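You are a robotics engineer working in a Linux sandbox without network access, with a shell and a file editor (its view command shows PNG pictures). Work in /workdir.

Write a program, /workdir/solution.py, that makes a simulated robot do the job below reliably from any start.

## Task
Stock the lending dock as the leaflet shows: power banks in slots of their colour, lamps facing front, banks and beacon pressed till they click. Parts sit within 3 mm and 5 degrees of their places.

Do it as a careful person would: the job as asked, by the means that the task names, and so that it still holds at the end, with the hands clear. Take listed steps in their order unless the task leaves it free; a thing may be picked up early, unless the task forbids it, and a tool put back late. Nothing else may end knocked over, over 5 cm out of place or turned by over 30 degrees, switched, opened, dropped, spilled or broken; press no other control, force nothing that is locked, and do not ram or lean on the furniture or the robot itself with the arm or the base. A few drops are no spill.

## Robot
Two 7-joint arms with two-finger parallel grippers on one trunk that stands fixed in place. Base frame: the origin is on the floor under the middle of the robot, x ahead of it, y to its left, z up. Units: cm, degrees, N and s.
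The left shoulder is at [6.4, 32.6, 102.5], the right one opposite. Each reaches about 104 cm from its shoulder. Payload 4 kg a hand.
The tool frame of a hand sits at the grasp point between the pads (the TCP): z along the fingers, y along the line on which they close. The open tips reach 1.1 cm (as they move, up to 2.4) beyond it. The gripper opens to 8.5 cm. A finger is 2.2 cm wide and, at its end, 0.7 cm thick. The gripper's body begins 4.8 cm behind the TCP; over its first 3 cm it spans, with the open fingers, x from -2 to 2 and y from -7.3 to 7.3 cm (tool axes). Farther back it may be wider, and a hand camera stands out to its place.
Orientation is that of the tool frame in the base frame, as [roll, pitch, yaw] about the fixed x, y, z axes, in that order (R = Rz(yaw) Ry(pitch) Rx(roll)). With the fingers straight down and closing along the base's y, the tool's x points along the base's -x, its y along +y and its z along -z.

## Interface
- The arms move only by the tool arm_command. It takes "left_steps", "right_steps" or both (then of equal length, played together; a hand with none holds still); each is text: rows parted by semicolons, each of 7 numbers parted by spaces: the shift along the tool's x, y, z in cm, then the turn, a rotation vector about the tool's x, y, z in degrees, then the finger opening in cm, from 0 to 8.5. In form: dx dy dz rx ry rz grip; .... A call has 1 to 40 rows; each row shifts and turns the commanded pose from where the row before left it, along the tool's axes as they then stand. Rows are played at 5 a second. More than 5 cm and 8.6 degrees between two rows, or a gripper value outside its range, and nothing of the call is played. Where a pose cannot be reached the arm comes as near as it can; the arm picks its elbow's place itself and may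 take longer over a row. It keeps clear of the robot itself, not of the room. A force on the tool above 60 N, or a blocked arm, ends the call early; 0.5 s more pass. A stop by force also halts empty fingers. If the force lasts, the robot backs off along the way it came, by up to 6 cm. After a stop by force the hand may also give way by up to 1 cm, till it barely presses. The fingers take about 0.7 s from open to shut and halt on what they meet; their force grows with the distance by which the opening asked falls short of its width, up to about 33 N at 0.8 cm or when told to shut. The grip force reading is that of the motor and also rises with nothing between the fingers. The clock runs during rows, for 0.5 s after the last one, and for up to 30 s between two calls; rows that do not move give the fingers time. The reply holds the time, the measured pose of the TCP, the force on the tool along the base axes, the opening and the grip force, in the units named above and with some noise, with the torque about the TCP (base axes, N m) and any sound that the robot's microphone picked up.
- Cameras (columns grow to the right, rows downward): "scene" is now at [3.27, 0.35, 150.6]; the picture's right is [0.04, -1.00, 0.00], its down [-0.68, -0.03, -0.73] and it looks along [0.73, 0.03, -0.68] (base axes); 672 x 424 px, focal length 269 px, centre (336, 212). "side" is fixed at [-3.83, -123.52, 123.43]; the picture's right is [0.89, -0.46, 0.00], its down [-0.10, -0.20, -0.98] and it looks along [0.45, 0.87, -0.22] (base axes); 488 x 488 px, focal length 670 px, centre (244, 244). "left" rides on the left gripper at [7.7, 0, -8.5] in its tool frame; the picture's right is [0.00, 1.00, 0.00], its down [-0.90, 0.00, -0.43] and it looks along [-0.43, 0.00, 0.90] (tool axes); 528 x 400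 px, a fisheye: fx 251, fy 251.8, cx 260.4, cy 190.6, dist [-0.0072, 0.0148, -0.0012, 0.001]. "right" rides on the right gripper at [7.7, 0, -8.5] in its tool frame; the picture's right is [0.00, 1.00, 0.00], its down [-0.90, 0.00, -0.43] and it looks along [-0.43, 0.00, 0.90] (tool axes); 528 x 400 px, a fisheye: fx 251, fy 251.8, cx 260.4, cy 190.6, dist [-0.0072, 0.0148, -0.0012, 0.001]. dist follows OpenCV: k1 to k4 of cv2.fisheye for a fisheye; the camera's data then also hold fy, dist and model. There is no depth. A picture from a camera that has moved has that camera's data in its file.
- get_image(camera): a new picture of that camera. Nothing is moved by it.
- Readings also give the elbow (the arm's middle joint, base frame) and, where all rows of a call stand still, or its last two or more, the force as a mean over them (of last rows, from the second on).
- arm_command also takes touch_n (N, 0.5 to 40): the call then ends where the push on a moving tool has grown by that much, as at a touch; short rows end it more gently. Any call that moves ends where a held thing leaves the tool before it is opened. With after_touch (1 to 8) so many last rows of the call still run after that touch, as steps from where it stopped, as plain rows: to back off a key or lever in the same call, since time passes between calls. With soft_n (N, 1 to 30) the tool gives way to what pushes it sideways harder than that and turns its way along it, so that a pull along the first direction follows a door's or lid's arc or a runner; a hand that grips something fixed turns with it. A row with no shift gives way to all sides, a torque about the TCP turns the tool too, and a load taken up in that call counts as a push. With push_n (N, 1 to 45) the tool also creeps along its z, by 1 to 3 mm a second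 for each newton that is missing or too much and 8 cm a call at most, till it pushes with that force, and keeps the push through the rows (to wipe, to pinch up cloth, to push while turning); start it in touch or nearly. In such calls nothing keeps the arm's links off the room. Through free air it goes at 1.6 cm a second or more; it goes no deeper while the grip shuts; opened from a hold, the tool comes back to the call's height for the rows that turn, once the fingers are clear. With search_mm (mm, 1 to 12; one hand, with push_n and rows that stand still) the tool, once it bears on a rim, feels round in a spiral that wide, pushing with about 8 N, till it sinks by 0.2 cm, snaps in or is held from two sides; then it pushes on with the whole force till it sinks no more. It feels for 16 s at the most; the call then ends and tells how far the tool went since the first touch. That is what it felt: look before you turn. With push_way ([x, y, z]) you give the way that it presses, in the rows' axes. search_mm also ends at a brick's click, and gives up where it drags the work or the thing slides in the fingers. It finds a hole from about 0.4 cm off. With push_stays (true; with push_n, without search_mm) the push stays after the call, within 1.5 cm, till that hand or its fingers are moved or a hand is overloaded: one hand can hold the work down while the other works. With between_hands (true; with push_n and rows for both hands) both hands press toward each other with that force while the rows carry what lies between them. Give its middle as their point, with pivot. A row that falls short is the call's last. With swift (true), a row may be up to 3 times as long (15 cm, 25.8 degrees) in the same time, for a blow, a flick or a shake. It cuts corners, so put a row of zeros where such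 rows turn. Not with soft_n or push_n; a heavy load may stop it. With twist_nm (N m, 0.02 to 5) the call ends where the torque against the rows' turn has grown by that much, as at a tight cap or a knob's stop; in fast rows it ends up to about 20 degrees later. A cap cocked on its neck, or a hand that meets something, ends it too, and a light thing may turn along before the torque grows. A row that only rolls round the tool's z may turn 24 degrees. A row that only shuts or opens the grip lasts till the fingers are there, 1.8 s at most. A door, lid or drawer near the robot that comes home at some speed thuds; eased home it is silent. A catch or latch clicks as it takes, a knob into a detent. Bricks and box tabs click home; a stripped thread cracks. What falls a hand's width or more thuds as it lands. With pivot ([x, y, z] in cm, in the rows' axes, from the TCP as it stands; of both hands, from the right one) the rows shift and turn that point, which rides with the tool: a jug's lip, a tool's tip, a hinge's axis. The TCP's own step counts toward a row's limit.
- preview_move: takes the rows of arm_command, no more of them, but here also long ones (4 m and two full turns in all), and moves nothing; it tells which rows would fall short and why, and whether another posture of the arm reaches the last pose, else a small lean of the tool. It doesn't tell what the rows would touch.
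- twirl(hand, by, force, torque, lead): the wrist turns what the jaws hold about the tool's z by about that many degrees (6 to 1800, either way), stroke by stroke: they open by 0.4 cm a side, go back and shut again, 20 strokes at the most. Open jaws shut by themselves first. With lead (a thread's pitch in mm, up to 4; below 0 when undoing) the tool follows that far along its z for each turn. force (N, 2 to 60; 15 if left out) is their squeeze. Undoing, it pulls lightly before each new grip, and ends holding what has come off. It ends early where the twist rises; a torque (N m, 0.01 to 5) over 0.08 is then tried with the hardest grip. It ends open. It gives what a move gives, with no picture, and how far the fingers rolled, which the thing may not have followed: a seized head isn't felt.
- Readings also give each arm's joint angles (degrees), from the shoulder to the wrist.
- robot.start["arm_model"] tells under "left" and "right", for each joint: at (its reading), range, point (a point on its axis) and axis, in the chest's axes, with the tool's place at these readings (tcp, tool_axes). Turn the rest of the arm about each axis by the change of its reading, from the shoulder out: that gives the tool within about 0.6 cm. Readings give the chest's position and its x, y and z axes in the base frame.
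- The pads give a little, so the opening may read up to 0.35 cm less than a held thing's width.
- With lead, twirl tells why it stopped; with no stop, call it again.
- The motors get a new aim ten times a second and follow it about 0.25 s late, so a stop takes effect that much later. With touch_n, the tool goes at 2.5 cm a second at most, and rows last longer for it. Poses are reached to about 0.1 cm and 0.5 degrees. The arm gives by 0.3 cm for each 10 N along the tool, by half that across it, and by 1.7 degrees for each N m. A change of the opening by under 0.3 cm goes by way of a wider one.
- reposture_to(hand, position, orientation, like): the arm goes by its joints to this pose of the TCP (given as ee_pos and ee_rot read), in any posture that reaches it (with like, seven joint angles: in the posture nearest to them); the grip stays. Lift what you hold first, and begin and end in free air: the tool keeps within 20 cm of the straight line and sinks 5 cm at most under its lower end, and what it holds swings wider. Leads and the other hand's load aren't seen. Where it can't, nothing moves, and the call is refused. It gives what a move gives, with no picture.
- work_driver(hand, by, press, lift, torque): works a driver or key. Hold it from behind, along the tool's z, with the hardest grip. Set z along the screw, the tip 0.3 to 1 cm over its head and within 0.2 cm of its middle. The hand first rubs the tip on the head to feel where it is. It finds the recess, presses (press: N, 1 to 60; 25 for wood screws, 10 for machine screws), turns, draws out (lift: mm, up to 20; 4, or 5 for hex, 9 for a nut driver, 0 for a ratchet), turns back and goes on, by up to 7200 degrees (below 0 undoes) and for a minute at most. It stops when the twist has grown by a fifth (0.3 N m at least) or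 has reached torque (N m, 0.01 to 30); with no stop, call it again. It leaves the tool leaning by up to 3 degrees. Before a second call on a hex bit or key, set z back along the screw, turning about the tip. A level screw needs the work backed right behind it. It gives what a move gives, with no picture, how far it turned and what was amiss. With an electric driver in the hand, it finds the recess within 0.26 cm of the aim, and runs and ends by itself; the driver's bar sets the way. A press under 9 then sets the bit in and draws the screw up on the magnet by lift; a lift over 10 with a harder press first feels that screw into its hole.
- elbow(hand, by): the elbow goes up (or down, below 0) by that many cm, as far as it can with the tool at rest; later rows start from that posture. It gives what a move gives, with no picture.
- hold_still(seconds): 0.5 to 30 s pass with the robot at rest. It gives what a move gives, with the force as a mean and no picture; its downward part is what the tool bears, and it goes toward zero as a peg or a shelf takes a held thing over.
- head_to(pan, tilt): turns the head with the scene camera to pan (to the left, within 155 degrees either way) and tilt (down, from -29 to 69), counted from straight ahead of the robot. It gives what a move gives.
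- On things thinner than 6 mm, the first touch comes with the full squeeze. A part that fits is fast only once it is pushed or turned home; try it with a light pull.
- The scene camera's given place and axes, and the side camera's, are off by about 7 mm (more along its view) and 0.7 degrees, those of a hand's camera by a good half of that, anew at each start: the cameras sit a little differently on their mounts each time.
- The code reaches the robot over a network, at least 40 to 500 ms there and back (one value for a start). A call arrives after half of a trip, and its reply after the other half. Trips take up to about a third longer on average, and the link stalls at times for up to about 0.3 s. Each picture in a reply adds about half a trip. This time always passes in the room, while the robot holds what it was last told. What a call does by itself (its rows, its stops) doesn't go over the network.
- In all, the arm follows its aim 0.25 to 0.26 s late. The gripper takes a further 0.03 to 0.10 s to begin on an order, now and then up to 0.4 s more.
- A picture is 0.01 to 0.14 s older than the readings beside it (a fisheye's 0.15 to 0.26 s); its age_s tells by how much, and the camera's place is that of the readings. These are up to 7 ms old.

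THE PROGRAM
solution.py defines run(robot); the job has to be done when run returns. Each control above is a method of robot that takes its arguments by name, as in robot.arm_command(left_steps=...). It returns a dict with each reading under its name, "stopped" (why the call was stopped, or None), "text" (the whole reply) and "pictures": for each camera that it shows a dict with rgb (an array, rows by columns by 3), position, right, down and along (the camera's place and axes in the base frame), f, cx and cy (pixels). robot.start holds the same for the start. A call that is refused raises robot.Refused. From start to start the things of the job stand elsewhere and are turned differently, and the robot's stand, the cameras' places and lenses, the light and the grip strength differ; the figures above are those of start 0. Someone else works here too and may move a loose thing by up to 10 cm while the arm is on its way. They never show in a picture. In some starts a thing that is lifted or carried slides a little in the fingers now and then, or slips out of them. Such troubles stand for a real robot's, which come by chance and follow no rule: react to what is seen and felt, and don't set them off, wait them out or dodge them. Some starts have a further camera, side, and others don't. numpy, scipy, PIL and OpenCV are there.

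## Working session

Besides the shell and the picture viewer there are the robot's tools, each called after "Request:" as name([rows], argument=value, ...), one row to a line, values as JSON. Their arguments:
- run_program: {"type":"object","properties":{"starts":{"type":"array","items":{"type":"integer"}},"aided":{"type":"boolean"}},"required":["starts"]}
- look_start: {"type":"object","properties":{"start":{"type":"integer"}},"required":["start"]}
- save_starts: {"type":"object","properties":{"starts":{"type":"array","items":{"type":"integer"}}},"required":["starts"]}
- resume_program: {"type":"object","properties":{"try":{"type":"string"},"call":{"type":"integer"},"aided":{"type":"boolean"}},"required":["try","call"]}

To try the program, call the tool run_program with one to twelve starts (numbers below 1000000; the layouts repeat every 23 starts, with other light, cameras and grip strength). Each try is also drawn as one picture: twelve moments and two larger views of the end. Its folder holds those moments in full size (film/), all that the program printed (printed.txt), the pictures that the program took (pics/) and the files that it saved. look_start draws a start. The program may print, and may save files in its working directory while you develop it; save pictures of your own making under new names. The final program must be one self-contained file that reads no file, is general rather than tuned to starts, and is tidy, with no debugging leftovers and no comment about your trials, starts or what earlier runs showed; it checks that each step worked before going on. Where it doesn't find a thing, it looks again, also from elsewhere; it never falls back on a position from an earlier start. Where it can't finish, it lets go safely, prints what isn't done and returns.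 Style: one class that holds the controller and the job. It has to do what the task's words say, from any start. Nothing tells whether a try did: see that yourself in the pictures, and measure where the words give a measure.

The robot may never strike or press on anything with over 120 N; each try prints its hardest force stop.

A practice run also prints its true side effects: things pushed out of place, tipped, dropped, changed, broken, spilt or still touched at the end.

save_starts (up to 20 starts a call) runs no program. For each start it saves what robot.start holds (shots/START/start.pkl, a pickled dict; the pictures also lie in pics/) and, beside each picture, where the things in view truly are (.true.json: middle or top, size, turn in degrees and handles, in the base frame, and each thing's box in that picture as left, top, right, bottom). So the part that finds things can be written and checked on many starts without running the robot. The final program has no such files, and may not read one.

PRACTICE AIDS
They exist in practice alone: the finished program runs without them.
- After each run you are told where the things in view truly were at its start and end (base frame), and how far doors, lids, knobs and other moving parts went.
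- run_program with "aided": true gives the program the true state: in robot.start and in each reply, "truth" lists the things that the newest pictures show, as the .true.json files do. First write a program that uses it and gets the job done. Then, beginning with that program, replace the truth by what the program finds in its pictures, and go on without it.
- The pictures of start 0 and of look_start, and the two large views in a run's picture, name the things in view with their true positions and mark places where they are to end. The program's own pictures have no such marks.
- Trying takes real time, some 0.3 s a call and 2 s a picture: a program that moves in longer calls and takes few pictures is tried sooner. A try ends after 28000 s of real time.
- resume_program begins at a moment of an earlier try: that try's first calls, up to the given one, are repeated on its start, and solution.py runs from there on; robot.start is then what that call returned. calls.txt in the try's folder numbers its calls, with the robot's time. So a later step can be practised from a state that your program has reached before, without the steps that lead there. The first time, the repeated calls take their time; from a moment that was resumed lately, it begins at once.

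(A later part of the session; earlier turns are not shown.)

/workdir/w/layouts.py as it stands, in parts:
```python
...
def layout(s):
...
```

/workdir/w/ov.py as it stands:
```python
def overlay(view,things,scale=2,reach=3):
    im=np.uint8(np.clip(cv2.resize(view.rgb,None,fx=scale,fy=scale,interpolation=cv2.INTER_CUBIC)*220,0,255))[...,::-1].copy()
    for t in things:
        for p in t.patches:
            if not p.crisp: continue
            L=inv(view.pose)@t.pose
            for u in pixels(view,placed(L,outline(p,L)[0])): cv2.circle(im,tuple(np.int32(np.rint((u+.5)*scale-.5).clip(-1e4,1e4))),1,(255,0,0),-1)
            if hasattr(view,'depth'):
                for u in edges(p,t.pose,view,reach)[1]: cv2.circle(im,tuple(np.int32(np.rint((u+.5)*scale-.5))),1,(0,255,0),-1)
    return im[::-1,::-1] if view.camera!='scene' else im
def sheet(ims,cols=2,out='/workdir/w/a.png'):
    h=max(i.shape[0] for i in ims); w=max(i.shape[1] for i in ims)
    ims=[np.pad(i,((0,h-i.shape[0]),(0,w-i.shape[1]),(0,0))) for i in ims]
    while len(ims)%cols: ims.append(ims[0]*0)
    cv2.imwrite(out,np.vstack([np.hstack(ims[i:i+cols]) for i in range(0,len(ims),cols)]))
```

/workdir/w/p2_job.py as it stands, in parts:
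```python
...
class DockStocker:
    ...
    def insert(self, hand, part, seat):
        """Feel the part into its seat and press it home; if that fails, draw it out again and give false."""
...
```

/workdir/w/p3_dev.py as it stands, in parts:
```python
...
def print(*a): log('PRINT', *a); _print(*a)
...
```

```bash
cd /workdir/w && sed -n 1,330p p2_job.py
```

```text
# ---------------------------------------------------------------- the controller and the job

class DockStocker:
    """Finds the dock and the parts with the cameras and brings each part to its seat.

    A step that fails raises RuntimeError; the job then frees the hands, looks for the part again and retries.
    """

    def __init__(self, robot):
        self.robot, self.now = robot, robot.start
        self.arms = {hand: self.arm_geometry(hand) for hand in HANDS}
        self.aim = {hand: self.tool(hand) for hand in HANDS}
        self.grip = dict.fromkeys(HANDS, WIDE_OPEN)
        self.held = {}
        self.clicked = False
        self.whites = {}
        self.mounts = {camera: np.eye(4) for camera in ('scene', *HANDS)}
        self.orientations = Rotation.random(12000, random_state=0).as_matrix()
        self.table, self.dock, self.leaflet, *self.racks = map(make, ('table', 'dock', 'leaflet', 'rack', 'rack'))
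        self.table.pose = frame((0, 0, TABLE_HEIGHT + self.table.stands))
        self.parts = [make(name) for name, _ in SEATS]

    # ------------------------------------------------------------ what is where

    def tool(self, hand):
        return frame(self.now[hand + '_ee_pos'], turn('xyz', self.now[hand + '_ee_rot']))

    def hand(self, hand):
        return Record(pose=self.tool(hand), boxes=hand_boxes(self.now[hand + '_opening']), patches=[])

    def table_height(self):
        return self.table.pose[2, 3] - self.table.stands

    def things(self, *without):
        """All things whose pose is known, apart from the given ones."""
        return [thing for thing in (self.table, self.dock, self.leaflet, *self.racks, *self.parts)
                if thing.pose is not None and not any(thing is other for other in without)]

    def seat(self, part):
        return self.dock.pose @ frame(next(place for other, (_, place) in zip(self.parts, SEATS) if other is part))

    # ------------------------------------------------------------ the arms' reach

    def arm_geometry(self, hand):
        model = self.now['arm_model'][hand]
        joints, axes = np.add(model['point'], self.now['chest position']), np.array(model['axis'])
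        tool = self.tool(hand)
        sense = np.sign(axes[6] @ tool[:3, 2])
        hinge = axes[5] * np.sign(axes[5] @ np.cross(joints[5] - joints[3], tool[:3, 2])) @ tool[:3, :3]
        return Record(shoulder=np.append(joints[0, :2], joints[1, 2]), upper=norm(joints[3] - joints[1]),
                      fore=norm(joints[5] - joints[3]), hand=norm(tool[:3, 3] - joints[5]), sense=sense,
                      roll=sense * model['at'][6] + np.degrees(np.arctan2(hinge[1], hinge[0])))

    def posture(self, hand, tools):
        """With the elbow up: the wrist's place, its distance from the shoulder, and how far it bends and rolls."""
        arm, forward = self.arms[hand], tools[..., :3, 2]
        wrist = tools[..., :3, 3] - arm.hand * forward
        span, line = norm(wrist - arm.shoulder), unit(wrist - arm.shoulder)
        along = np.clip((arm.upper ** 2 - arm.fore ** 2 + span ** 2) / (2 * span), 0, arm.upper)[..., None]
        out = np.array([0, .2 * HANDS[hand], 1])
        elbow = arm.shoulder + along * line + np.sqrt(arm.upper ** 2 - along ** 2) * unit(out - dot(out, line)[..., None] * line)
        hinge = np.cross(wrist - elbow, forward)
        roll = arm.roll - np.degrees(np.arctan2(dot(hinge, tools[..., :3, 1]), dot(hinge, tools[..., :3, 0])))
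        return wrist, span, angle(wrist - elbow, forward), wrap(roll)

    def strain(self, hand, tools, rolled=150):
        """A cost for tool poses that bring the arm near its limits, near the trunk or far out to a side."""
        wrist, span, bend, roll = self.posture(hand, tools)
        slack = self.arms[hand].upper + self.arms[hand].fore - span
        excesses = (8 * (3.5 - slack), 3 * (bend - 105), 35 - bend, 2 * (abs(roll) - rolled), 4 * (34 - span),
                    4 * (25 - wrist[..., 0]), 4 * (abs(wrist[..., 1]) - 62), 2 * (-10 - HANDS[hand] * wrist[..., 1]))
        return IMPOSSIBLE * ((slack < .8) | (bend > 120)) + np.maximum(excesses, 0).sum(0)

    # ------------------------------------------------------------ moving

    def read(self, reply):
        self.now = reply
        self.clicked |= bool(re.search('snap|click', str(reply.get('heard'))))
        for hand, part in self.held.items():
            part.pose = self.tool(hand) @ inv(part.grasp)

    def rows(self, hand, poses):
        steps = inv([self.aim[hand], *poses[:-1]]) @ poses
        table = np.column_stack([steps[:, :3, 3], to_rotvec(steps[:, :3, :3]), np.full(len(steps), self.grip[hand])])
        return {hand + '_steps': '; '.join(' '.join(f'{value:.4f}' for value in row) for row in table)}

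    def play(self, hand, poses, **options):
        """Lead the tool through the poses; false if it was stopped on the way."""
        for first in range(0, len(poses), 40):
            some = np.array(poses[first:first + 40])
            self.read(self.robot.arm_command(**self.rows(hand, some), **options))
            stopped = self.now['stopped'] or 'out of reach' in self.now['text']
            self.aim[hand] = self.tool(hand) if stopped or 'push_n' in options else some[-1]
            self.check_hold(hand)
            if stopped:
                return False
        return True

    def check_hold(self, hand):
        part = self.held.get(hand)
        if part is not None and abs(self.now[hand + '_opening'] - part.width) > min(.6, .7 * part.width):
            raise RuntimeError('it is not in the fingers')

    def way(self, start, goal, step, other_way_round=False):
        """Poses that ease from start to goal: a straight line, a swing of the tool's axis and a roll about it."""
        swing = unit(np.cross(start[:3, 2], goal[:3, 2])) * angle(start[:3, 2], goal[:3, 2])
        roll = to_rotvec((from_rotvec(swing) @ start[:3, :3]).T @ goal[:3, :3])[2]
        roll -= other_way_round * np.copysign(360, roll)
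        line = goal[:3, 3] - start[:3, 3]
        count = int(1.5 * max(norm(line) / step, np.hypot(roll, norm(swing)) / 8.4)) + 1
        share = np.arange(1, count + 1)[:, None] / count
        share = share ** 2 * (3 - 2 * share)
        return frame(start[:3, 3] + share * line, from_rotvec(share * swing) @ start[:3, :3] @ turn('z', share * roll))

    def move(self, hand, goal, step=3, **options):
        return self.play(hand, self.way(self.aim[hand], goal, step), **options)

    def settle(self, hand, goal, tolerance):
        """Work off the small error with which the arm comes to rest."""
        for _ in range(6):
            tool, aim = self.tool(hand), self.aim[hand]
            shift, twist = goal[:3, 3] - tool[:3, 3], to_rotvec(goal[:3, :3] @ tool[:3, :3].T)
            if norm(shift * (1, 1, .4)) < tolerance and norm(twist) < .4 or norm(aim[:3, 3] - tool[:3, 3]) > .5:
                break
            self.move(hand, frame(aim[:3, 3] + .7 * shift, from_rotvec(.5 * twist) @ aim[:3, :3]))

    def fingers(self, hand, opening):
        self.grip[hand] = min(opening, WIDE_OPEN)
        self.play(hand, [self.aim[hand]])

    def room(self, hand, tools, things):
        """The gap between a hand at these poses, with what it holds, and the things."""
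        gap = clearance(tools, hand_boxes(max(self.now[hand + '_opening'], self.grip[hand])), things)
        part = self.held.get(hand)
        return gap if part is None else np.minimum(gap, clearance(tools @ inv(part.grasp), part.boxes, things))

    def obstacles(self, hand):
        return self.things(self.held.get(hand)) + [self.hand(OTHER[hand])]

    def route(self, hand, goal):
        """The poses of the best way across to a goal, lifted at both ends by as much as leaves room."""
        start, options = self.aim[hand], []
        roll_now = self.arms[hand].sense * self.now[hand + '_joint angles'][6]
        for other_way_round in (False, True):
            poses = np.array([start, *self.way(start, goal, 3 if hand in self.held else 4.5, other_way_round)])
            rolls = np.unwrap([roll_now, *self.posture(hand, poses)[3]], period=360)[2:]
            options.append((max(abs(rolls).max(), 168), poses))
        poses = min(options, key=lambda option: option[0])[1]
        lifts = np.array(list(itertools.product((0, 2, 4, 6, 8, 11, 14, 18, 24), repeat=2)))
        share = np.linspace(0, 1, len(poses))
        share = share ** 2 * (3 - 2 * share)
        routes = shifted(poses, (lifts @ [1 - share, share])[..., None] * UP)
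        things = self.obstacles(hand)

        def tightness(some):
            gap = self.room(hand, routes[some].reshape(-1, 4, 4), things).reshape(len(some), -1).min(1)
            return 2 * crowding(gap, .3, 3) - 20 * np.minimum(gap, 0)

        costs = self.strain(hand, routes, 180)[:, 1:].max(1) / 2 + .5 * lifts.sum(1)
        return routes[np.argmin(costs + tightness(np.arange(len(lifts))))]

    def reachable(self, hand, poses):
        some = poses[np.unique(np.linspace(0, len(poses) - 1, 30).astype(int))]
        return hand + ' hand would fall short' not in self.robot.preview_move(**self.rows(hand, some))

    def travel(self, hand, goal):
        """Go up, across and down to a pose in free air."""
        poses = self.route(hand, goal)
        if not self.reachable(hand, poses):
            self.unwind(hand)
            poses = self.route(hand, goal)
            if not self.reachable(hand, poses):
                raise RuntimeError(f'the {hand} hand does not get there')
        rise = self.way(self.aim[hand], poses[0], 3) if poses[0, 2, 3] > self.aim[hand][2, 3] + .1 else []
        if not self.play(hand, [*rise, *poses[1:]]):
            raise RuntimeError(f'the {hand} hand was stopped on its way')
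        if poses[-1, 2, 3] > goal[2, 3] + .1:
            self.move(hand, goal, **({'touch_n': 6} if hand in self.held else {}))

    def parking(self, hand):
        return frame((38, 42 * HANDS[hand], self.table_height() + 30), turn('z', 90) @ DOWN)

    def park(self, hand):
        if apart(self.aim[hand], self.parking(hand))[0] > 1:
            self.travel(hand, self.parking(hand))

    def unwind(self, hand):
        """Go by the joints to the parking pose, in the plain elbow-up posture."""
        goal, lacking = self.parking(hand), self.table_height() + 26 - self.aim[hand][2, 3]
        if lacking > 0:
            self.move(hand, shifted(self.aim[hand], lacking * UP))
        self.read(self.robot.reposture_to(
            hand=hand, position=goal[:3, 3].tolist(), like=[-15, 15, 0, 95, 0, 70, 75 * HANDS[hand]],
            orientation=Rotation.from_matrix(goal[:3, :3]).as_euler('xyz', degrees=True).tolist()))
        self.aim[hand] = self.tool(hand)
        self.check_hold(hand)

    # ------------------------------------------------------------ looking

    def look(self, camera):
        picture = self.robot.get_image(camera=camera)['pictures'][camera]
        if camera not in self.whites:
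            dullest = picture['rgb'].min(2)
            self.whites[camera] = np.median(picture['rgb'][dullest >= np.percentile(dullest, 97)], 0)
        rgb = np.float32(picture['rgb'] / self.whites[camera])
        axes = Rotation.from_matrix(np.transpose([picture['right'], picture['down'], picture['along']])).as_matrix()
        return Record(camera=camera, pose=frame(picture['position'], axes) @ self.mounts[camera], rgb=rgb,
                      brightness=rgb.max(2), colours=colour_maps(rgb), dist=picture.get('dist'),
                      focal=np.array([picture['f'], picture.get('fy', picture['f'])]),
                      centre=np.array([picture['cx'], picture['cy']]), hands=[self.hand(hand) for hand in HANDS])

    def look_at(self, hand, target, side, distance, heading=None):
        """A picture of the target from about that side of it, with the camera on the `heading` side of the hand."""
        turns = self.orientations
        tools = frame(target - turns @ (HAND_CAMERA + distance * CLEAR_SIGHT), turns)
        costs = angle(-turns @ CLEAR_SIGHT, np.array(side)) + self.strain(hand, tools)
        costs += .1 * angle(turns[:, :, 0], self.aim[hand][:3, 0]) if heading is None else .4 * angle(turns[:, :, 0], heading)
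        keep_out = Record(pose=shifted(self.table.pose, 11 * UP), boxes=self.table.boxes)
        things = self.obstacles(hand) + [keep_out]
        cost, best = cheapest(costs, lambda some: crowding(self.room(hand, tools[some], things), 3.5, 6))
        if cost >= IMPOSSIBLE:
            raise RuntimeError(f'the {hand} hand finds no place to look from')
        self.travel(hand, tools[best])
        self.play(hand, [self.aim[hand]])
        return self.look(hand)

    def staged(self, views, *without):
        return [with_scenery(view, self.things(*without)) for view in views]

    def agreement(self, thing, views):
        """From -1 to 1, how well staged views bear out a thing's pose; 0 where they show next to nothing of it."""
        votes, shown = support(thing, thing.pose[None], views)
        return votes[0] / max(shown[0], 20)

    def search(self, thing, views):
        """Look for a thing all over the table: standing upright and, if it is a part, also in any other pose."""
        thing.pose = None
        views, random, found = self.staged(views), np.random.default_rng(0), []
        pitch = max(1.2, thing.boxes[0, 1].max() / 5)
        for upright in (True, False) if thing.holds else (True,):
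            heights = [thing.stands] if upright else np.arange(.8, 15, 2.2)
            grid = np.stack(np.meshgrid(np.arange(20, 110, pitch), np.arange(-70, 70, pitch), heights), -1).reshape(-1, 3)
            grid += self.table_height() * UP
            poses = frame(grid, np.eye(3) if upright else turn('y', 90))
            places = np.repeat(grid[np.argsort(-support(thing, poses, views, 13)[0])[:80]], 8 if upright else 24, 0)
            if upright:
                turns, spread = turn('z', random.normal(0, 35, (len(places), 1))), np.array([1.2, 1.2, 0, 0, 0, 10])
                pose = climb(thing, frame(places, turns), views, spread)
            else:
                turns, spread = self.orientations[:len(places)].copy(), np.array([1, 1, 1, 12, 12, 12])
                turns[::2] = turn('z', random.uniform(0, 360, (len(places) // 2, 1))) @ turn('y', 90)
                pose = climb(thing, frame(places, turns), views, spread)
                pose = climb(thing, pose @ frame(R=Rotation.create_group('O').as_matrix()), views, spread, 18)
            share = 1
            if thing.holds:
                pose, _, share = fit(thing, pose, views, spread / 2 + .05)
            (votes,), (shown,) = support(thing, pose[None], views)
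            if votes > .25 * max(shown, 20):
                found.append((votes * (.5 + share) * (1.1 if upright else 1), pose))
            if votes > .7 * shown and share > .8:
                break
        if found:
            thing.pose = max(found, key=lambda candidate: candidate[0])[1]
            self.straighten(thing)
            thing.facing[:] = 0
            self.tell_facing(thing, views)

    def straighten(self, thing):
        """Of the poses that look alike, take the upright one that faces the robot; a beacon turns with its rack."""
        if thing.name == 'beacon':
            axis = thing.pose[:3, 2]
            racks = [rack.pose for rack in self.racks if rack.pose is not None] + [self.dock.pose]
            side = min(racks, key=lambda rack: apart(rack, thing.pose)[0])[:3, 1] if axis[2] > .95 else np.cross(UP, axis)
            back = unit(np.cross(side, axis))
            thing.pose = frame(thing.pose[:3, 3], np.transpose([back, np.cross(axis, back), axis]))
        elif thing.name == 'rack' or thing.holds:
            alike = thing.pose @ FLIPS[:2 if thing.name == 'sign' else 4]
            thing.pose = max(alike, key=lambda pose: pose[0, 0] + 2 * pose[2, 2])

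    def tell_facing(self, part, views):
        """Add what staged views show of a bank's lamps and socket to what is known; true if that turns it round."""
        if part.marks:
            for view in views:
                pose = fit(part, part.pose, [view], (.15, .15, .15, .3, .3, .3), reaches=(3,))[0]
                part.facing += [marked(part, pose @ flip, view) for flip in FLIPS]
        best = part.facing.argmax()
        part.facing, part.pose = part.facing[np.arange(len(FLIPS)) ^ best], part.pose @ FLIPS[best]
        if part.grasp is not None:
            part.grasp = FLIPS[best] @ part.grasp
        return best > 0

    def take_stock(self, views):
        """Search for all loose things that have not been found yet or are not where they were."""
        loose = [self.leaflet, *self.racks, *[part for part in self.parts[::-1] if not part.seated]]
        for thing in loose:
            if thing.pose is not None and self.agreement(thing, self.staged(views, thing)) < .25:
                thing.pose = None
        for thing in loose:
            if thing.pose is None:
                self.search(thing, views)

    def survey(self):
        """Find the dock, calibrate the cameras on its coloured frames, and find all the rest."""
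        for pan, tilt in ((0, 50), (25, 50), (-25, 50), (0, 35)):
            self.read(self.robot.head_to(pan=pan, tilt=tilt))
            overview = self.look('scene')
            self.search(self.dock, [overview])
            if self.dock.pose is not None:
                break
        else:
            raise RuntimeError('the dock is not to be seen')
        self.search(self.leaflet, [overview])
        rough, views = self.dock.pose, []
        for hand in HANDS:
            for y, side, distance, heading in TOUR:
                target = placed(rough, np.array([(-2, y * HANDS[hand], 3.5)]))[0]
                mirror = np.array([1, HANDS[hand], 1])
                views.append(self.look_at(hand, target, side * mirror, distance, heading * mirror))
            self.park(hand)
        staged = [with_scenery(view, []) for view in views]
        pose = climb(self.dock, rough[None], staged[::3], np.array([1, 1, .5, 0, 0, 2]))
        pose, mounts, share = fit(self.dock, pose, staged, (1, 1, 1, .01, .01, 2), tuple(HANDS), (10, 6, 3, 2))
        if share < .4:
            raise RuntimeError('the slots of the dock are not to be made out')
        self.mounts = {**mounts, 'scene': inv(overview.pose) @ pose @ inv(rough) @ overview.pose}
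        for view in (overview, *views):
            view.pose = view.pose @ self.mounts[view.camera]
        self.dock.pose, self.leaflet.pose = pose, None
```

```bash
cd /workdir/w && sed -n 331,800p p2_job.py; cat p3_dev.py; cat build.sh; cat t5.py
```

```text
        self.table.pose[2, 3] = pose[2, 3] - self.dock.stands + self.table.stands
        self.take_stock([overview, *views])
        for first, second in itertools.combinations(range(len(SEATS)), 2):
            one, other = self.parts[first], self.parts[second]
            if one.name == other.name and one.pose is not None and other.pose is not None:
                if (one.pose[1, 3] > other.pose[1, 3]) != (SEATS[first][1][1] > SEATS[second][1][1]):
                    self.parts[first], self.parts[second] = other, one

    def find_again(self, part):
        """Look for a part from the head, then close up where it seems to be or was last, then all round the dock."""
        spots = [] if part.pose is None else [part.pose[:3, 3]]
        spots += list(placed(self.dock.pose, np.array([(6, 20, 0), (6, -20, 0), (-20, 20, 0), (-20, -20, 0)])))
        overview = self.look('scene')
        self.search(part, [overview])
        for _ in range(len(spots) + 2):
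            if part.pose is None and not spots:
                break
            spot = spots.pop(0) if part.pose is None else part.pose[:3, 3]
            spot = np.append(spot[:2], min(spot[2], self.table_height() + 8))
            hand = 'left' if spot[1] > 0 else 'right'
            views = [overview] + [self.look_at(hand, spot, side, 25) for side in ((-.7, 0, 1), (.2, .7, 1), (.2, -.7, 1))]
            self.park(hand)
            part.pose = None
            self.take_stock(views)
            if part.pose is not None and norm(part.pose[:2, 3] - spot[:2]) < 8:
                return
        part.pose = None

    def confirm(self, part, view):
        """Refine a resting part's pose on a close picture of it."""
        views = self.staged([view], part)
        spread = (.5, .5, .1, .3, .3, 3) if part.pose[2, 2] > .995 else (.15, .15, .15, 1, 1, 1)
        pose, _, share = fit(part, part.pose, views, spread)
        if share < .45:
            raise RuntimeError('it is not where it should be')
        part.pose = pose
        if self.tell_facing(part, views):
            raise RuntimeError('it faces the other way')

    def measure_hold(self, hand, views):
        """Measure how the part sits in the fingers; gives how far it has slid and the share of its outline found."""
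        part, tool = self.held[hand], self.tool(hand)
        views, results = self.staged(views, part), []
        for sideways, down in [(0, 0), *itertools.product((0, -.8, .8), (0, .7, 1.4, 2.1, -.7))]:
            start = shifted(part.pose, tool[:3, 0] * sideways + tool[:3, 2] * down)
            spread = (.5, .1, .5, .1, 3, .1) if results else (.1, .1, .1, .1, .4, .1)
            pose, _, share = fit(part, start, views, spread, reaches=(10, 5, 3, 2) if results else (4, 2), pivot=tool)
            results.append((share - .06 * bool(results), pose))
            if share > .85:
                break
        share, pose = max(results, key=lambda result: result[0])
        slid = apart(part.pose, pose)[0]
        if share > .3:
            part.pose, part.grasp = pose, inv(pose) @ tool
            self.tell_facing(part, views)
        return slid, share

    # ------------------------------------------------------------ choosing grasps

    def seat_poses(self, part):
        """The poses in which a part counts as seated, with a cost; the round beacon may be turned if need be."""
        turns = range(0, 360, 30) if part.name == 'beacon' else [0]
        return [(self.seat(part) @ frame(R=turn('z', by)), 40 * (by > 0) + 20 * (by % 90 > 0)) for by in turns]

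    def reach_costs(self, hand, tools):
        return self.strain(hand, tools) + self.strain(hand, shifted(tools, 11 * UP)) + .5 * angle(tools[:, :3, 2], -UP)

    def access_costs(self, tools, widths, spare, things, least):
        """A cost for how narrowly the opened hand gets to these grasps and away from them."""
        shapes = {width: hand_boxes(width, spare) for width in set(widths)}
        boxes = np.array([shapes[width] for width in widths])
        gaps = [clearance(drawn_back(tools, distance), boxes, things) for distance in (0, 2, 4.5, HOVER)]
        return crowding(np.min(gaps, 0), least, least + .25)

    def seating(self, hand, part, grasps, widths, costs, surcharge=lambda some: 0):
        """The cheapest of the grasps with which the hand can seat the part: total cost, index and the seat's pose."""
        things, options = self.things(part), []
        glance = angle(placed(grasps, HAND_CAMERA[None])[:, 0] + 5 * UP, UP)
        for seat, extra in self.seat_poses(part):
            tools = seat @ grasps
            quick = costs + extra + self.reach_costs(hand, tools) + .6 * np.maximum(0, 20 - glance)
            if not options or quick.min() < min(option[0] for option in options):
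                options.append((*cheapest(quick, lambda some: surcharge(some) + self.access_costs(
                    tools[some], widths[some], RELEASE, things, .1)), seat))
        return min(options, key=lambda option: option[0])

    def passing_costs(self, giving, taking, width_given, width_taken):
        """A cost for how narrowly one hand's grasps, in the part's frame, leave room for the other hand's grasp."""
        shapes = {width: hand_boxes(width, SPARE) for width in {*width_given, width_taken}}
        boxes, taker = np.array([shapes[width] for width in width_given]), shapes[width_taken]
        gaps = [clearance(backed_off(giving, one), boxes, [Record(pose=backed_off(taking, other), boxes=taker)])
                for one, other in ((0, 0), (0, 4), (0, 10), (4, 0), (10, 0))]
        return crowding(np.min(gaps, 0), 1, 3)

    def plan_pick(self, part):
        """The hand, grasp and width for picking a part up: to seat it at once, or else to pass it to the other hand."""
        grasps, widths, costs = grasps_of(part)
        tools, things, plans = part.pose @ grasps, self.things(part), []

        def access(some):
            return self.access_costs(tools[some], widths[some], SPARE, things, .08)

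        picking = {hand: costs + self.reach_costs(hand, tools) - 10 * HANDS[hand] * np.tanh(part.pose[1, 3] / 30) + 10
                   for hand in HANDS}
        for hand in HANDS:
            plans.append((*self.seating(hand, part, grasps, widths, picking[hand], access)[:2], hand))
        for hand in HANDS if min(plans)[0] > PASSING else ():
            cost, taken, _ = self.seating(OTHER[hand], part, grasps, widths, costs)
            total = picking[hand] + cost + PASSING
            plans.append((*cheapest(total, lambda some: access(some) + self.passing_costs(
                grasps[some], grasps[taken], widths[some], widths[taken])), hand))
        cost, best, hand = min(plans)
        if cost >= IMPOSSIBLE:
            raise RuntimeError('no hand can get hold of it')
        return hand, grasps[best], widths[best]

    def plan_passing(self, giver, part):
        """The other hand's grasp and its width, and the part's pose in the air at which the two hands meet."""
        taker = OTHER[giver]
        grasps, widths, costs = grasps_of(part)
        cost, best, _ = self.seating(taker, part, grasps, widths, costs, lambda some: self.passing_costs(
            grasps[some], part.grasp, widths[some], part.width))
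        places = [(self.dock.pose[0, 3] + x, y, self.table_height() + z) for x in (-18, -8) for y in (-8, 8) for z in (22, 30)]
        meetings = frame(np.array(places)[:, None], self.orientations[:4000]).reshape(-1, 4, 4)
        tools = {giver: meetings @ part.grasp, taker: meetings @ grasps[best]}
        costs = sum(self.strain(hand, tools[hand]) + self.strain(hand, backed_off(tools[hand], 12))
                    + .3 * angle(tools[hand][:, :3, 2], np.array([.4, -HANDS[hand], -1])) for hand in HANDS)
        things = self.things(part)
        total, meeting = cheapest(costs, lambda some: sum(
            crowding(clearance(backed_off(tools[hand][some], back), hand_boxes(WIDE_OPEN), things), 3, 6)
            for hand in HANDS for back in (0, 12)))
        if cost + total >= IMPOSSIBLE:
            raise RuntimeError('the hands find no way to pass it')
        return grasps[best], widths[best], meetings[meeting]

    # ------------------------------------------------------------ handling a part

    def close_on(self, hand, part, grasp, width):
        """Bring the open fingers round the part, feeling for anything in the way, and shut them."""
        goal = part.pose @ grasp
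        start = self.aim[hand]
        if self.move(hand, goal, 2, touch_n=6):
            self.settle(hand, goal, .1)
        elif apart(self.tool(hand), goal)[0] < .5:
            self.move(hand, shifted(self.aim[hand], .3 * unit(start[:3, 3] - goal[:3, 3])))
        else:
            self.move(hand, start)
            raise RuntimeError('the fingers met something on the way to it')
        self.fingers(hand, 0)
        if abs(self.now[hand + '_opening'] - width) > min(.6, .7 * width):
            self.fingers(hand, width + 2 * SPARE)
            self.move(hand, start)
            raise RuntimeError('the fingers did not get it')
        part.grasp, part.width, self.held = grasp, width, {hand: part}

    def pick(self, part):
        hand, grasp, width = self.plan_pick(part)
        self.park(OTHER[hand])
        self.grip[hand] = min(WIDE_OPEN, width + 2 * SPARE)
        self.travel(hand, drawn_back(part.pose @ grasp, HOVER))
        self.confirm(part, self.look(hand))
        self.move(hand, drawn_back(part.pose @ grasp, HOVER / 2 + 1))
        self.close_on(hand, part, grasp, width)
        if not self.move(hand, shifted(self.aim[hand], 4 * UP), 1.5, touch_n=20):
            raise RuntimeError('it does not come free')
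        return hand

    def pass_over(self, giver, part):
        taker = OTHER[giver]
        grasp, width, meeting = self.plan_passing(giver, part)
        self.park(taker)
        self.travel(giver, meeting @ part.grasp)
        self.grip[taker] = min(WIDE_OPEN, width + 2.5)
        self.travel(taker, backed_off(meeting @ grasp, 12))
        self.move(taker, backed_off(meeting @ grasp, 8))
        self.measure_hold(giver, [self.look(hand) for hand in HANDS])
        if apart(part.pose, meeting)[1] > 45:
            self.move(taker, backed_off(meeting @ grasp, 12))
            return giver
        self.move(taker, backed_off(part.pose @ grasp, 6))
        given = part.width
        self.close_on(taker, part, grasp, width)
        self.fingers(giver, given + 2 * SPARE)
        self.move(giver, backed_off(self.aim[giver], 12))
        self.park(giver)
        return taker

    def line_up(self, hand, part, seat, thorough):
        """Hold the part over its seat, and measure it and the dock in the same pictures. Gives the seat's pose."""
        before = self.dock.pose
        self.travel(hand, shifted(seat, (self.depth(part) + 2.2) * UP) @ part.grasp)
        views = [self.look(hand)]
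        pose, _, share = fit(self.dock, before, self.staged(views, self.dock), (.15, .15, .1, .01, .01, .2), reaches=(5, 3, 2))
        if share > .3:
            self.dock.pose = pose
        slid, share = self.measure_hold(hand, views) if part.marks and not thorough else (np.inf, 0)
        if slid > .3 or share < .6:
            side = (-1, .35 * HANDS[OTHER[hand]], .5) if part.name == 'sign' else (-.5, HANDS[OTHER[hand]], .5)
            views.append(self.look_at(OTHER[hand], part.pose[:3, 3], side, 28))
            self.read(self.robot.hold_still(seconds=.5))
            self.check_hold(hand)
            self.measure_hold(hand, [self.look(hand), views[1]])
        return self.dock.pose @ inv(before) @ seat

    def depth(self, part):
        """How deep a seated part reaches into the dock."""
        return self.dock.pose[2, 3] + self.dock.stands - self.seat(part)[2, 3] + np.max(part.boxes[:, 1, 2] - part.boxes[:, 0, 2])

    def insert(self, hand, part, seat):
        """Feel the part into its seat and press it home; if that fails, draw it out again and give false."""
        home, depth = seat @ part.grasp, self.depth(part)
        above = shifted(home, (depth + .4) * UP)

        def height():
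            return part.pose[2, 3] - seat[2, 3]

        self.clicked = False
        if self.move(hand, above, 2, touch_n=5):
            self.settle(hand, above, .05)
        else:
            return False
        if not self.move(hand, shifted(self.aim[hand], -UP), .4, touch_n=5) and height() > depth - .3:
            down = (-self.aim[hand][2, :3]).tolist()
            self.play(hand, [self.aim[hand]] * 2, push_n=10, search_mm=6, push_way=down)
        if height() < depth - .3 and not self.clicked:
            self.move(hand, shifted(self.aim[hand], -(height() + .9) * UP), .7, touch_n=8 if part.name == 'sign' else 25)
        if self.clicked or part.name == 'sign' and height() < .3:
            return True
        self.move(hand, shifted(self.aim[hand], .3 * UP))
        return not self.move(hand, shifted(self.aim[hand], (depth + 1.5 - height()) * UP), 1, touch_n=12) and height() < .3

    def release(self, hand, spare):
        self.held.pop(hand, None)
        if self.grip[hand] == 0:
            self.fingers(hand, self.now[hand + '_opening'] + 2 * spare)
            self.move(hand, drawn_back(self.aim[hand], HOVER), 2)

    def set_down(self, hand):
        """Lower what the hand holds onto a free spot of the table."""
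        part = self.held[hand]
        part.width = self.now[hand + '_opening']
        low = np.concatenate([placed(part.pose, corners(block)) for block in part.boxes])[:, 2].min()
        spots = np.mgrid[-26:-10:4, -32:33:4, 0:1].reshape(3, -1).T + self.dock.pose[:3, 3] * (1, 1, 0)
        tools = frame(spots + (self.table_height() + 4 + self.aim[hand][2, 3] - low) * UP, self.aim[hand][:3, :3])
        gap = self.room(hand, tools, self.things(part, self.table) + [self.hand(OTHER[hand])])
        self.travel(hand, tools[np.argmin(self.strain(hand, tools) + crowding(gap, 1, 8))])
        self.move(hand, shifted(self.aim[hand], -8 * UP), 1, touch_n=4)

    def free_hands(self):
        """Put down whatever is held, and park both hands."""
        for hand in HANDS:
            if hand in self.held and self.now[hand + '_opening'] > .15:
                with contextlib.suppress(RuntimeError, self.robot.Refused):
                    self.set_down(hand)
            self.release(hand, SPARE)
        for hand in HANDS:
            self.park(hand)

    def bring(self, part):
        """Take one part from where it is to its seat."""
        hand = self.pick(part)
        for attempt in range(5):
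            cost, _, seat = self.seating(hand, part, part.grasp[None], np.array([part.width]), np.zeros(1))
            if cost > 2 * PASSING:
                hand = self.pass_over(hand, part)
                continue
            seat = self.line_up(hand, part, seat, attempt > 0)
            if apart(part.pose, seat)[1] < 30 and self.insert(hand, part, seat):
                break
        else:
            raise RuntimeError('it does not go into its seat')
        self.release(hand, RELEASE)
        part.pose, part.grasp = seat, None
        self.confirm(part, self.look(hand))
        if apart(part.pose, seat)[0] > .6:
            raise RuntimeError('it did not stay in its seat')
        part.pose, part.seated = seat, True

    # ------------------------------------------------------------ the job

    def stock(self, part):
        """Seat a part, looking for it anew after each mishap."""
        for attempt in range(5):
            try:
                if attempt or part.pose is None:
                    self.free_hands()
                    self.find_again(part)
                if part.pose is None:
                    raise RuntimeError('it is not to be seen')
                return self.bring(part)
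            except (RuntimeError, self.robot.Refused) as mishap:
                print(f'{part.name}: {mishap}')

    def run(self):
        try:
            for hand in HANDS:
                self.unwind(hand)
            self.survey()
            for part in self.parts:
                self.stock(part)
        except (RuntimeError, self.robot.Refused) as mishap:
            print(f'Stopped: {mishap}')
        with contextlib.suppress(RuntimeError, self.robot.Refused):
            self.free_hands()
        undone = [part.name for part in self.parts if not part.seated]
        print('Not in the dock: ' + ', '.join(undone) if undone else 'The dock is stocked.')


def run(robot):
    DockStocker(robot).run()


# ================================================================ DEVELOPMENT ONLY
import pickle, time, traceback
np.set_printoptions(suppress=True, linewidth=220, precision=2)
_LOG = open('log.txt', 'w')
_TN = {'sign': 'dock sign', 'beacon': 'ready beacon', 'dock': 'lending dock'}
_print = print
def log(*a): _LOG.write(' '.join(map(str, a)) + '\n'); _LOG.flush()
def print(*a): log('PRINT', *a); _print(*a)
def P6(T): return None if T is None else np.round([*T[:3, 3], *to_rotvec(T[:3, :3])], 2)
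class Spy:
    def __init__(s, r): s.r = r; s.start = r.start; s.Refused = r.Refused; s.n = 0; s.truth = []; s.job = None; s.calls = 0
    def __getattr__(s, name):
        def call(**kw):
            s.calls += 1
            try: r = getattr(s.r, name)(**kw)
            except s.Refused as e: log('   REFUSED', name, e); raise
            if name == 'get_image':
                s.n += 1; s.truth = r.get('truth', [])
                if KEEP: pickle.dump((r, s.job.now), open(f'shot_{s.n:03d}.pkl', 'wb'))
                log(f'   pic {s.n} call {s.calls}', kw['camera'])
            elif name == 'preview_move':
                if any('short' in k for k in r): log('   PREVIEW', r['text'][:400])
            else:
                odd = [l[:90] for l in r['text'].split('\n') if not l.startswith(('left_', 'right_', 'chest', 'head ', 'clock', 'stops so', 'left joints', 'right joints'))]
                h = kw.get('hand') or ('left' if 'left_steps' in kw else 'right')
                if odd: log('   !', s.calls, r['clock'], h, odd, r[h + '_ee_pos'], r[h + '_wrist_force'], r[h + '_opening'])
            return r
        return call
def _err(job, part):
    c = [t for t in job.robot.truth if _TN.get(part.name, part.name + ' power') in t['name']]
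    if not c or part.pose is None: return ''
    t = min(c, key=lambda t: norm(t['centre'] - part.pose[:3, 3]))
    return f"err {np.round(part.pose[:3, 3] - t['centre'], 2)} yaw {wrap(np.degrees(np.arctan2(-part.pose[0, 1], part.pose[1, 1])) - t['yaw'] - 90):.1f} tilt {angle(part.pose[:3, 2], UP):.1f}/{t['tilt']}"
def _wrap(name, after):
    f = getattr(DockStocker, name)
    def g(self, *a, **k):
        t = time.process_time(); r = f(self, *a, **k); m = after(self, r, *a)
        if m is not None: log(f"{self.now['clock']:6.1f} {name}({time.process_time() - t:.1f}s)", m)
        return r
    setattr(DockStocker, name, g)
_fit = fit
def fit(*a, **k):
    r = _fit(*a, **k); fit.share = round(r[2], 2); return r
_wrap('search', lambda s, r, t, v: f'{t.name} {P6(t.pose)} {np.round(t.facing)} {_err(s, t)}')
_wrap('survey', lambda s, r: f"dock {P6(s.dock.pose)} mounts {[P6(m) for m in s.mounts.values()]}")
_wrap('plan_pick', lambda s, r, p: f'{p.name} {r[0]} at {r[1][:3, 3]} z {r[1][:3, 2]} cam {r[1][:3, 0]} w {r[2]}')
_wrap('plan_passing', lambda s, r, h, p: f'at {r[0][:3, 3]} z {r[0][:3, 2]} cam {r[0][:3, 0]} w {r[1]} meet {P6(r[2])}')
_wrap('confirm', lambda s, r, p, v: f'{p.name} {fit.share} {np.round(p.facing)} {_err(s, p)}')
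_wrap('measure_hold', lambda s, r, h, v: f'{len(v)} views slid {r[0]:.2f} share {r[1]:.2f} G {s.held[h].grasp[:3, 3]} {np.round(s.held[h].facing)} {_err(s, s.held[h])}')
_wrap('line_up', lambda s, r, h, p, *a: f'dock {P6(s.dock.pose)}')
_wrap('insert', lambda s, r, h, p, seat: f"{r} click {s.clicked} off {np.round(p.pose[:3, 3] - seat[:3, 3], 2)} F {s.now[h + '_wrist_force']}")
_wrap('unwind', lambda s, r, h: f"{h} {s.now[h + '_joint angles']}")
_wrap('travel', lambda s, r, h, g: f"{h} {np.round(g[:3, 3])} z {g[:3, 2]} j {np.round(s.now[h + '_joint angles']).astype(int)} model {np.round(s.posture(h, g)[1:])} off {np.round(apart(s.tool(h), g), 1)}" if VERBOSE else None)
def run(robot):
    spy = Spy(robot); job = spy.job = DockStocker(spy)
    try: job.run()
    except Exception: log(traceback.format_exc()); raise
    log('END', job.now['clock'], 'cpu', time.process_time())
#!/bin/bash
# usage: build.sh [final | 'python settings' [extra file]]
cd /workdir
if [ "$1" = final ]; then cat w/p1_vision.py w/p2_job.py > solution.py; else
( cat w/p1_vision.py w/p2_job.py w/p3_dev.py; echo "KEEP=False; VERBOSE=False"; echo "$1"; [ -n "$2" ] && cat $2 ) > solution.py; fi
python3 -c "import ast;ast.parse(open('solution.py').read())" && wc -l solution.py
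import sys,time,pickle; sys.path.insert(0,'/workdir/w')
exec(open('/workdir/w/p1_vision.py').read()); exec(open('/workdir/w/p2_job.py').read())
from layouts import layout
np.set_printoptions(suppress=True,linewidth=200,precision=2)
def world(s):
    job=DockStocker(Record(start=pickle.load(open(f'/workdir/shots/{s}/start.pkl','rb'))))
    d,items,th=layout(s); job.dock.pose=frame((*d,77.5)); TN={'sign':'dock sign','beacon':'ready beacon'}
    pose=lambda t:frame(t['centre'],turn('z',t['yaw']+90))
    for n,p in enumerate(job.parts):
        c=[t for t in items if TN.get(p.name,p.name+' power') in t['name']]
        p.pose=pose((min if n in (0,1,3) else max)(c,key=lambda t:t['centre'][1]))
    job.racks[0].pose=job.parts[7].pose@frame((-8.7,0,-4.7)); job.racks[1].pose=job.parts[6].pose@frame((8.8,0,-2.9))
    for t in th:
        if 'leaflet' in t['name']: job.leaflet.pose=pose(t)@frame((-9.7,0,78-t['centre'][2])) if abs(t['yaw']+90)<45 else None
    return job
if __name__=='__main__':
  for s in eval(sys.argv[1]):
    job=world(s); o=[]; t0=time.time()
    for p in job.parts:
        try:
            h,G,w=job.plan_pick(p); c=job.seating(h,p,G[None],np.array([w]),np.zeros(1))
            o.append(f"{h[0]}{w:g}:{angle(G[:3,2],-UP):.0f},{G[2,3]:.1f},{c[0]:.0f}")
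        except RuntimeError as e: o.append('FAIL')
        p.pose=job.seat(p)
    print(s,*o,job.leaflet.pose is not None,round(time.time()-t0))
```

```bash
cd /workdir && cat w/layouts.py | head -40; ls; ls runs | tail -5; python3 - <<'E'
import json
t=json.load(open('shots/0/pics/000_scene.true.json'))
for x in (t if isinstance(t,list) else t.get('things',t)): print(str(x)[:260])
E
```

```text
import json,glob,numpy as np
def layout(s):
    T={}
    for f in glob.glob(f'/workdir/shots/{s}/pics/*.true.json'):
        for th in json.load(open(f))['things']:
            T[(th['name'],tuple(th['centre']))]=th
    th=list(T.values())
    dock=[t for t in th if t['name']=='lending dock']
    d=np.array(dock[0]['centre'][:2]) if dock else np.array([65.5,5.])
    items=[t for t in th if any(k in t['name'] for k in ['bank','sign','beacon'])]
    return d,items,th
pics
runs
shots
solution.py
start0
w
008_start21
008_start6
008_start7
008_start8
008_start9
{'name': 'dock sign', 'centre': [72.3, 32.5, 80.3], 'size': [12.0, 0.6, 10.0], 'yaw': -97.0, 'tilt': 0, 'foot_top_z': [75.3, 85.3], 'box': [232, 211, 269, 232]}
{'name': 'red power bank', 'centre': [72.2, -20.8, 80.2], 'size': [6.0, 1.7, 10.8], 'yaw': -83.0, 'tilt': 0, 'foot_top_z': [74.8, 85.6], 'box': [390, 215, 412, 236]}
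{'name': 'teal power bank', 'centre': [66.5, 33.2, 80.2], 'size': [6.0, 1.7, 10.8], 'yaw': -97.0, 'tilt': 0, 'foot_top_z': [74.8, 85.6], 'box': [232, 223, 256, 245]}
{'name': 'yellow power bank', 'centre': [55.1, 34.6, 80.2], 'size': [6.0, 1.7, 10.8], 'yaw': 83.0, 'tilt': 0, 'foot_top_z': [74.8, 85.6], 'box': [216, 249, 243, 272]}
{'name': 'yellow power bank', 'centre': [77.8, -20.1, 80.2], 'size': [6.0, 1.7, 10.8], 'yaw': -83.0, 'tilt': 0, 'foot_top_z': [74.8, 85.6], 'box': [387, 205, 407, 225]}
{'name': 'red power bank', 'centre': [60.8, 33.9, 80.2], 'size': [6.0, 1.7, 10.8], 'yaw': -97.0, 'tilt': 0, 'foot_top_z': [74.8, 85.6], 'box': [224, 235, 250, 258]}
{'name': 'teal power bank', 'centre': [66.5, -21.5, 80.2], 'size': [6.0, 1.7, 10.8], 'yaw': 97.0, 'tilt': 0, 'foot_top_z': [74.8, 85.6], 'box': [394, 227, 417, 249]}
{'name': 'ready beacon', 'centre': [60.6, -22.2, 78.5], 'size': [2.6, 2.6, 5.4], 'yaw': -83.0, 'tilt': 0, 'foot_top_z': [75.8, 81.2], 'box': [404, 250, 413, 263]}
{'name': 'returns rack', 'centre': [63.6, 33.6, 75.6], 'size': [9.6, 23.0, 3.2], 'yaw': -97.0, 'tilt': 0, 'foot_top_z': [74.0, 77.2], 'box': [215, 228, 269, 283]}
```

View /workdir/start0/pics/000_scene.png

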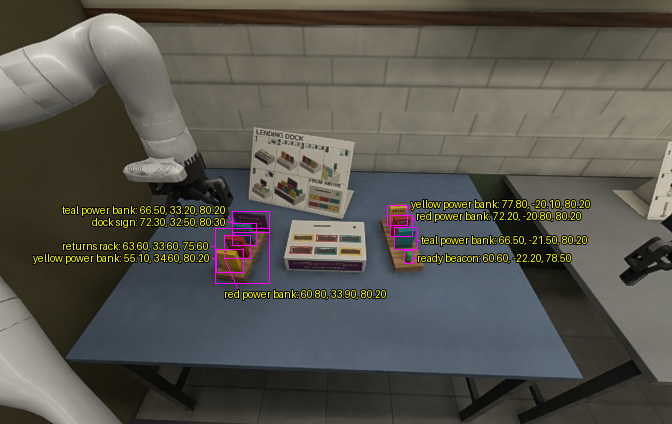

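```bash
cd /workdir && python3 - <<'E'
import sys; sys.path.insert(0,'w')
from layouts import layout
for s in (0,6,14):
    d,items,th=layout(s)
    print(s,d,[(t['name'],t['centre'],t['yaw'],t['size']) for t in th if t not in items])
E
ls runs/008_start6; grep -i leaflet -r runs/008_start6/*.txt | head -3 | cut -c1-300; grep -n "leaflet" w/t3.py | head
```

```text
0 [65.5  5. ] [('returns rack', [63.6, 33.6, 75.6], -97.0, [9.6, 23.0, 3.2])]
6 [ 70.5 -10. ] [('returns rack', [60.0, 17.2, 75.6], -64.0, [9.6, 23.0, 3.2]), ('returns rack', [60.9, -35.2, 75.6], -68.0, [9.6, 23.0, 3.2]), ('lending dock', [70.5, -10.0, 77.5], -90.0, [26.0, 17.0, 7.0])]
14 [65.5 -5. ] [('returns rack', [71.6, -32.6, 75.6], -121.0, [9.6, 23.0, 3.2]), ('returns rack', [65.9, 22.8, 75.6], -121.0, [9.6, 23.0, 3.2]), ('lending dock', [65.5, -5.0, 77.5], -90.0, [26.0, 17.0, 7.0])]
calls.txt
film
film.png
log.txt
pics
printed.txt
shot_001.pkl
shot_002.pkl
shot_003.pkl
shot_004.pkl
shot_005.pkl
shot_006.pkl
shot_007.pkl
shot_008.pkl
shot_009.pkl
shot_010.pkl
shot_011.pkl
shot_012.pkl
shot_013.pkl
shot_014.pkl
shot_015.pkl
shot_016.pkl
shot_017.pkl
shot_018.pkl
shot_019.pkl
shot_020.pkl
shot_021.pkl
shot_022.pkl
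shot_023.pkl
shot_024.pkl
shot_025.pkl
shot_026.pkl
shot_027.pkl
shot_028.pkl
shot_029.pkl
shot_030.pkl
shot_031.pkl
shot_032.pkl
shot_033.pkl
shot_034.pkl
shot_035.pkl
shot_036.pkl
shot_037.pkl
shot_038.pkl
shot_039.pkl
shot_040.pkl
shot_041.pkl
solution.py
5:TN={'sign':'dock sign','beacon':'ready beacon','rack':'rack','leaflet':'leaflet'}
14:    for name in ['rack','rack','leaflet','sign','beacon','red','red','teal','teal','yellow','yellow']:
20:        if t.name!='leaflet':
```

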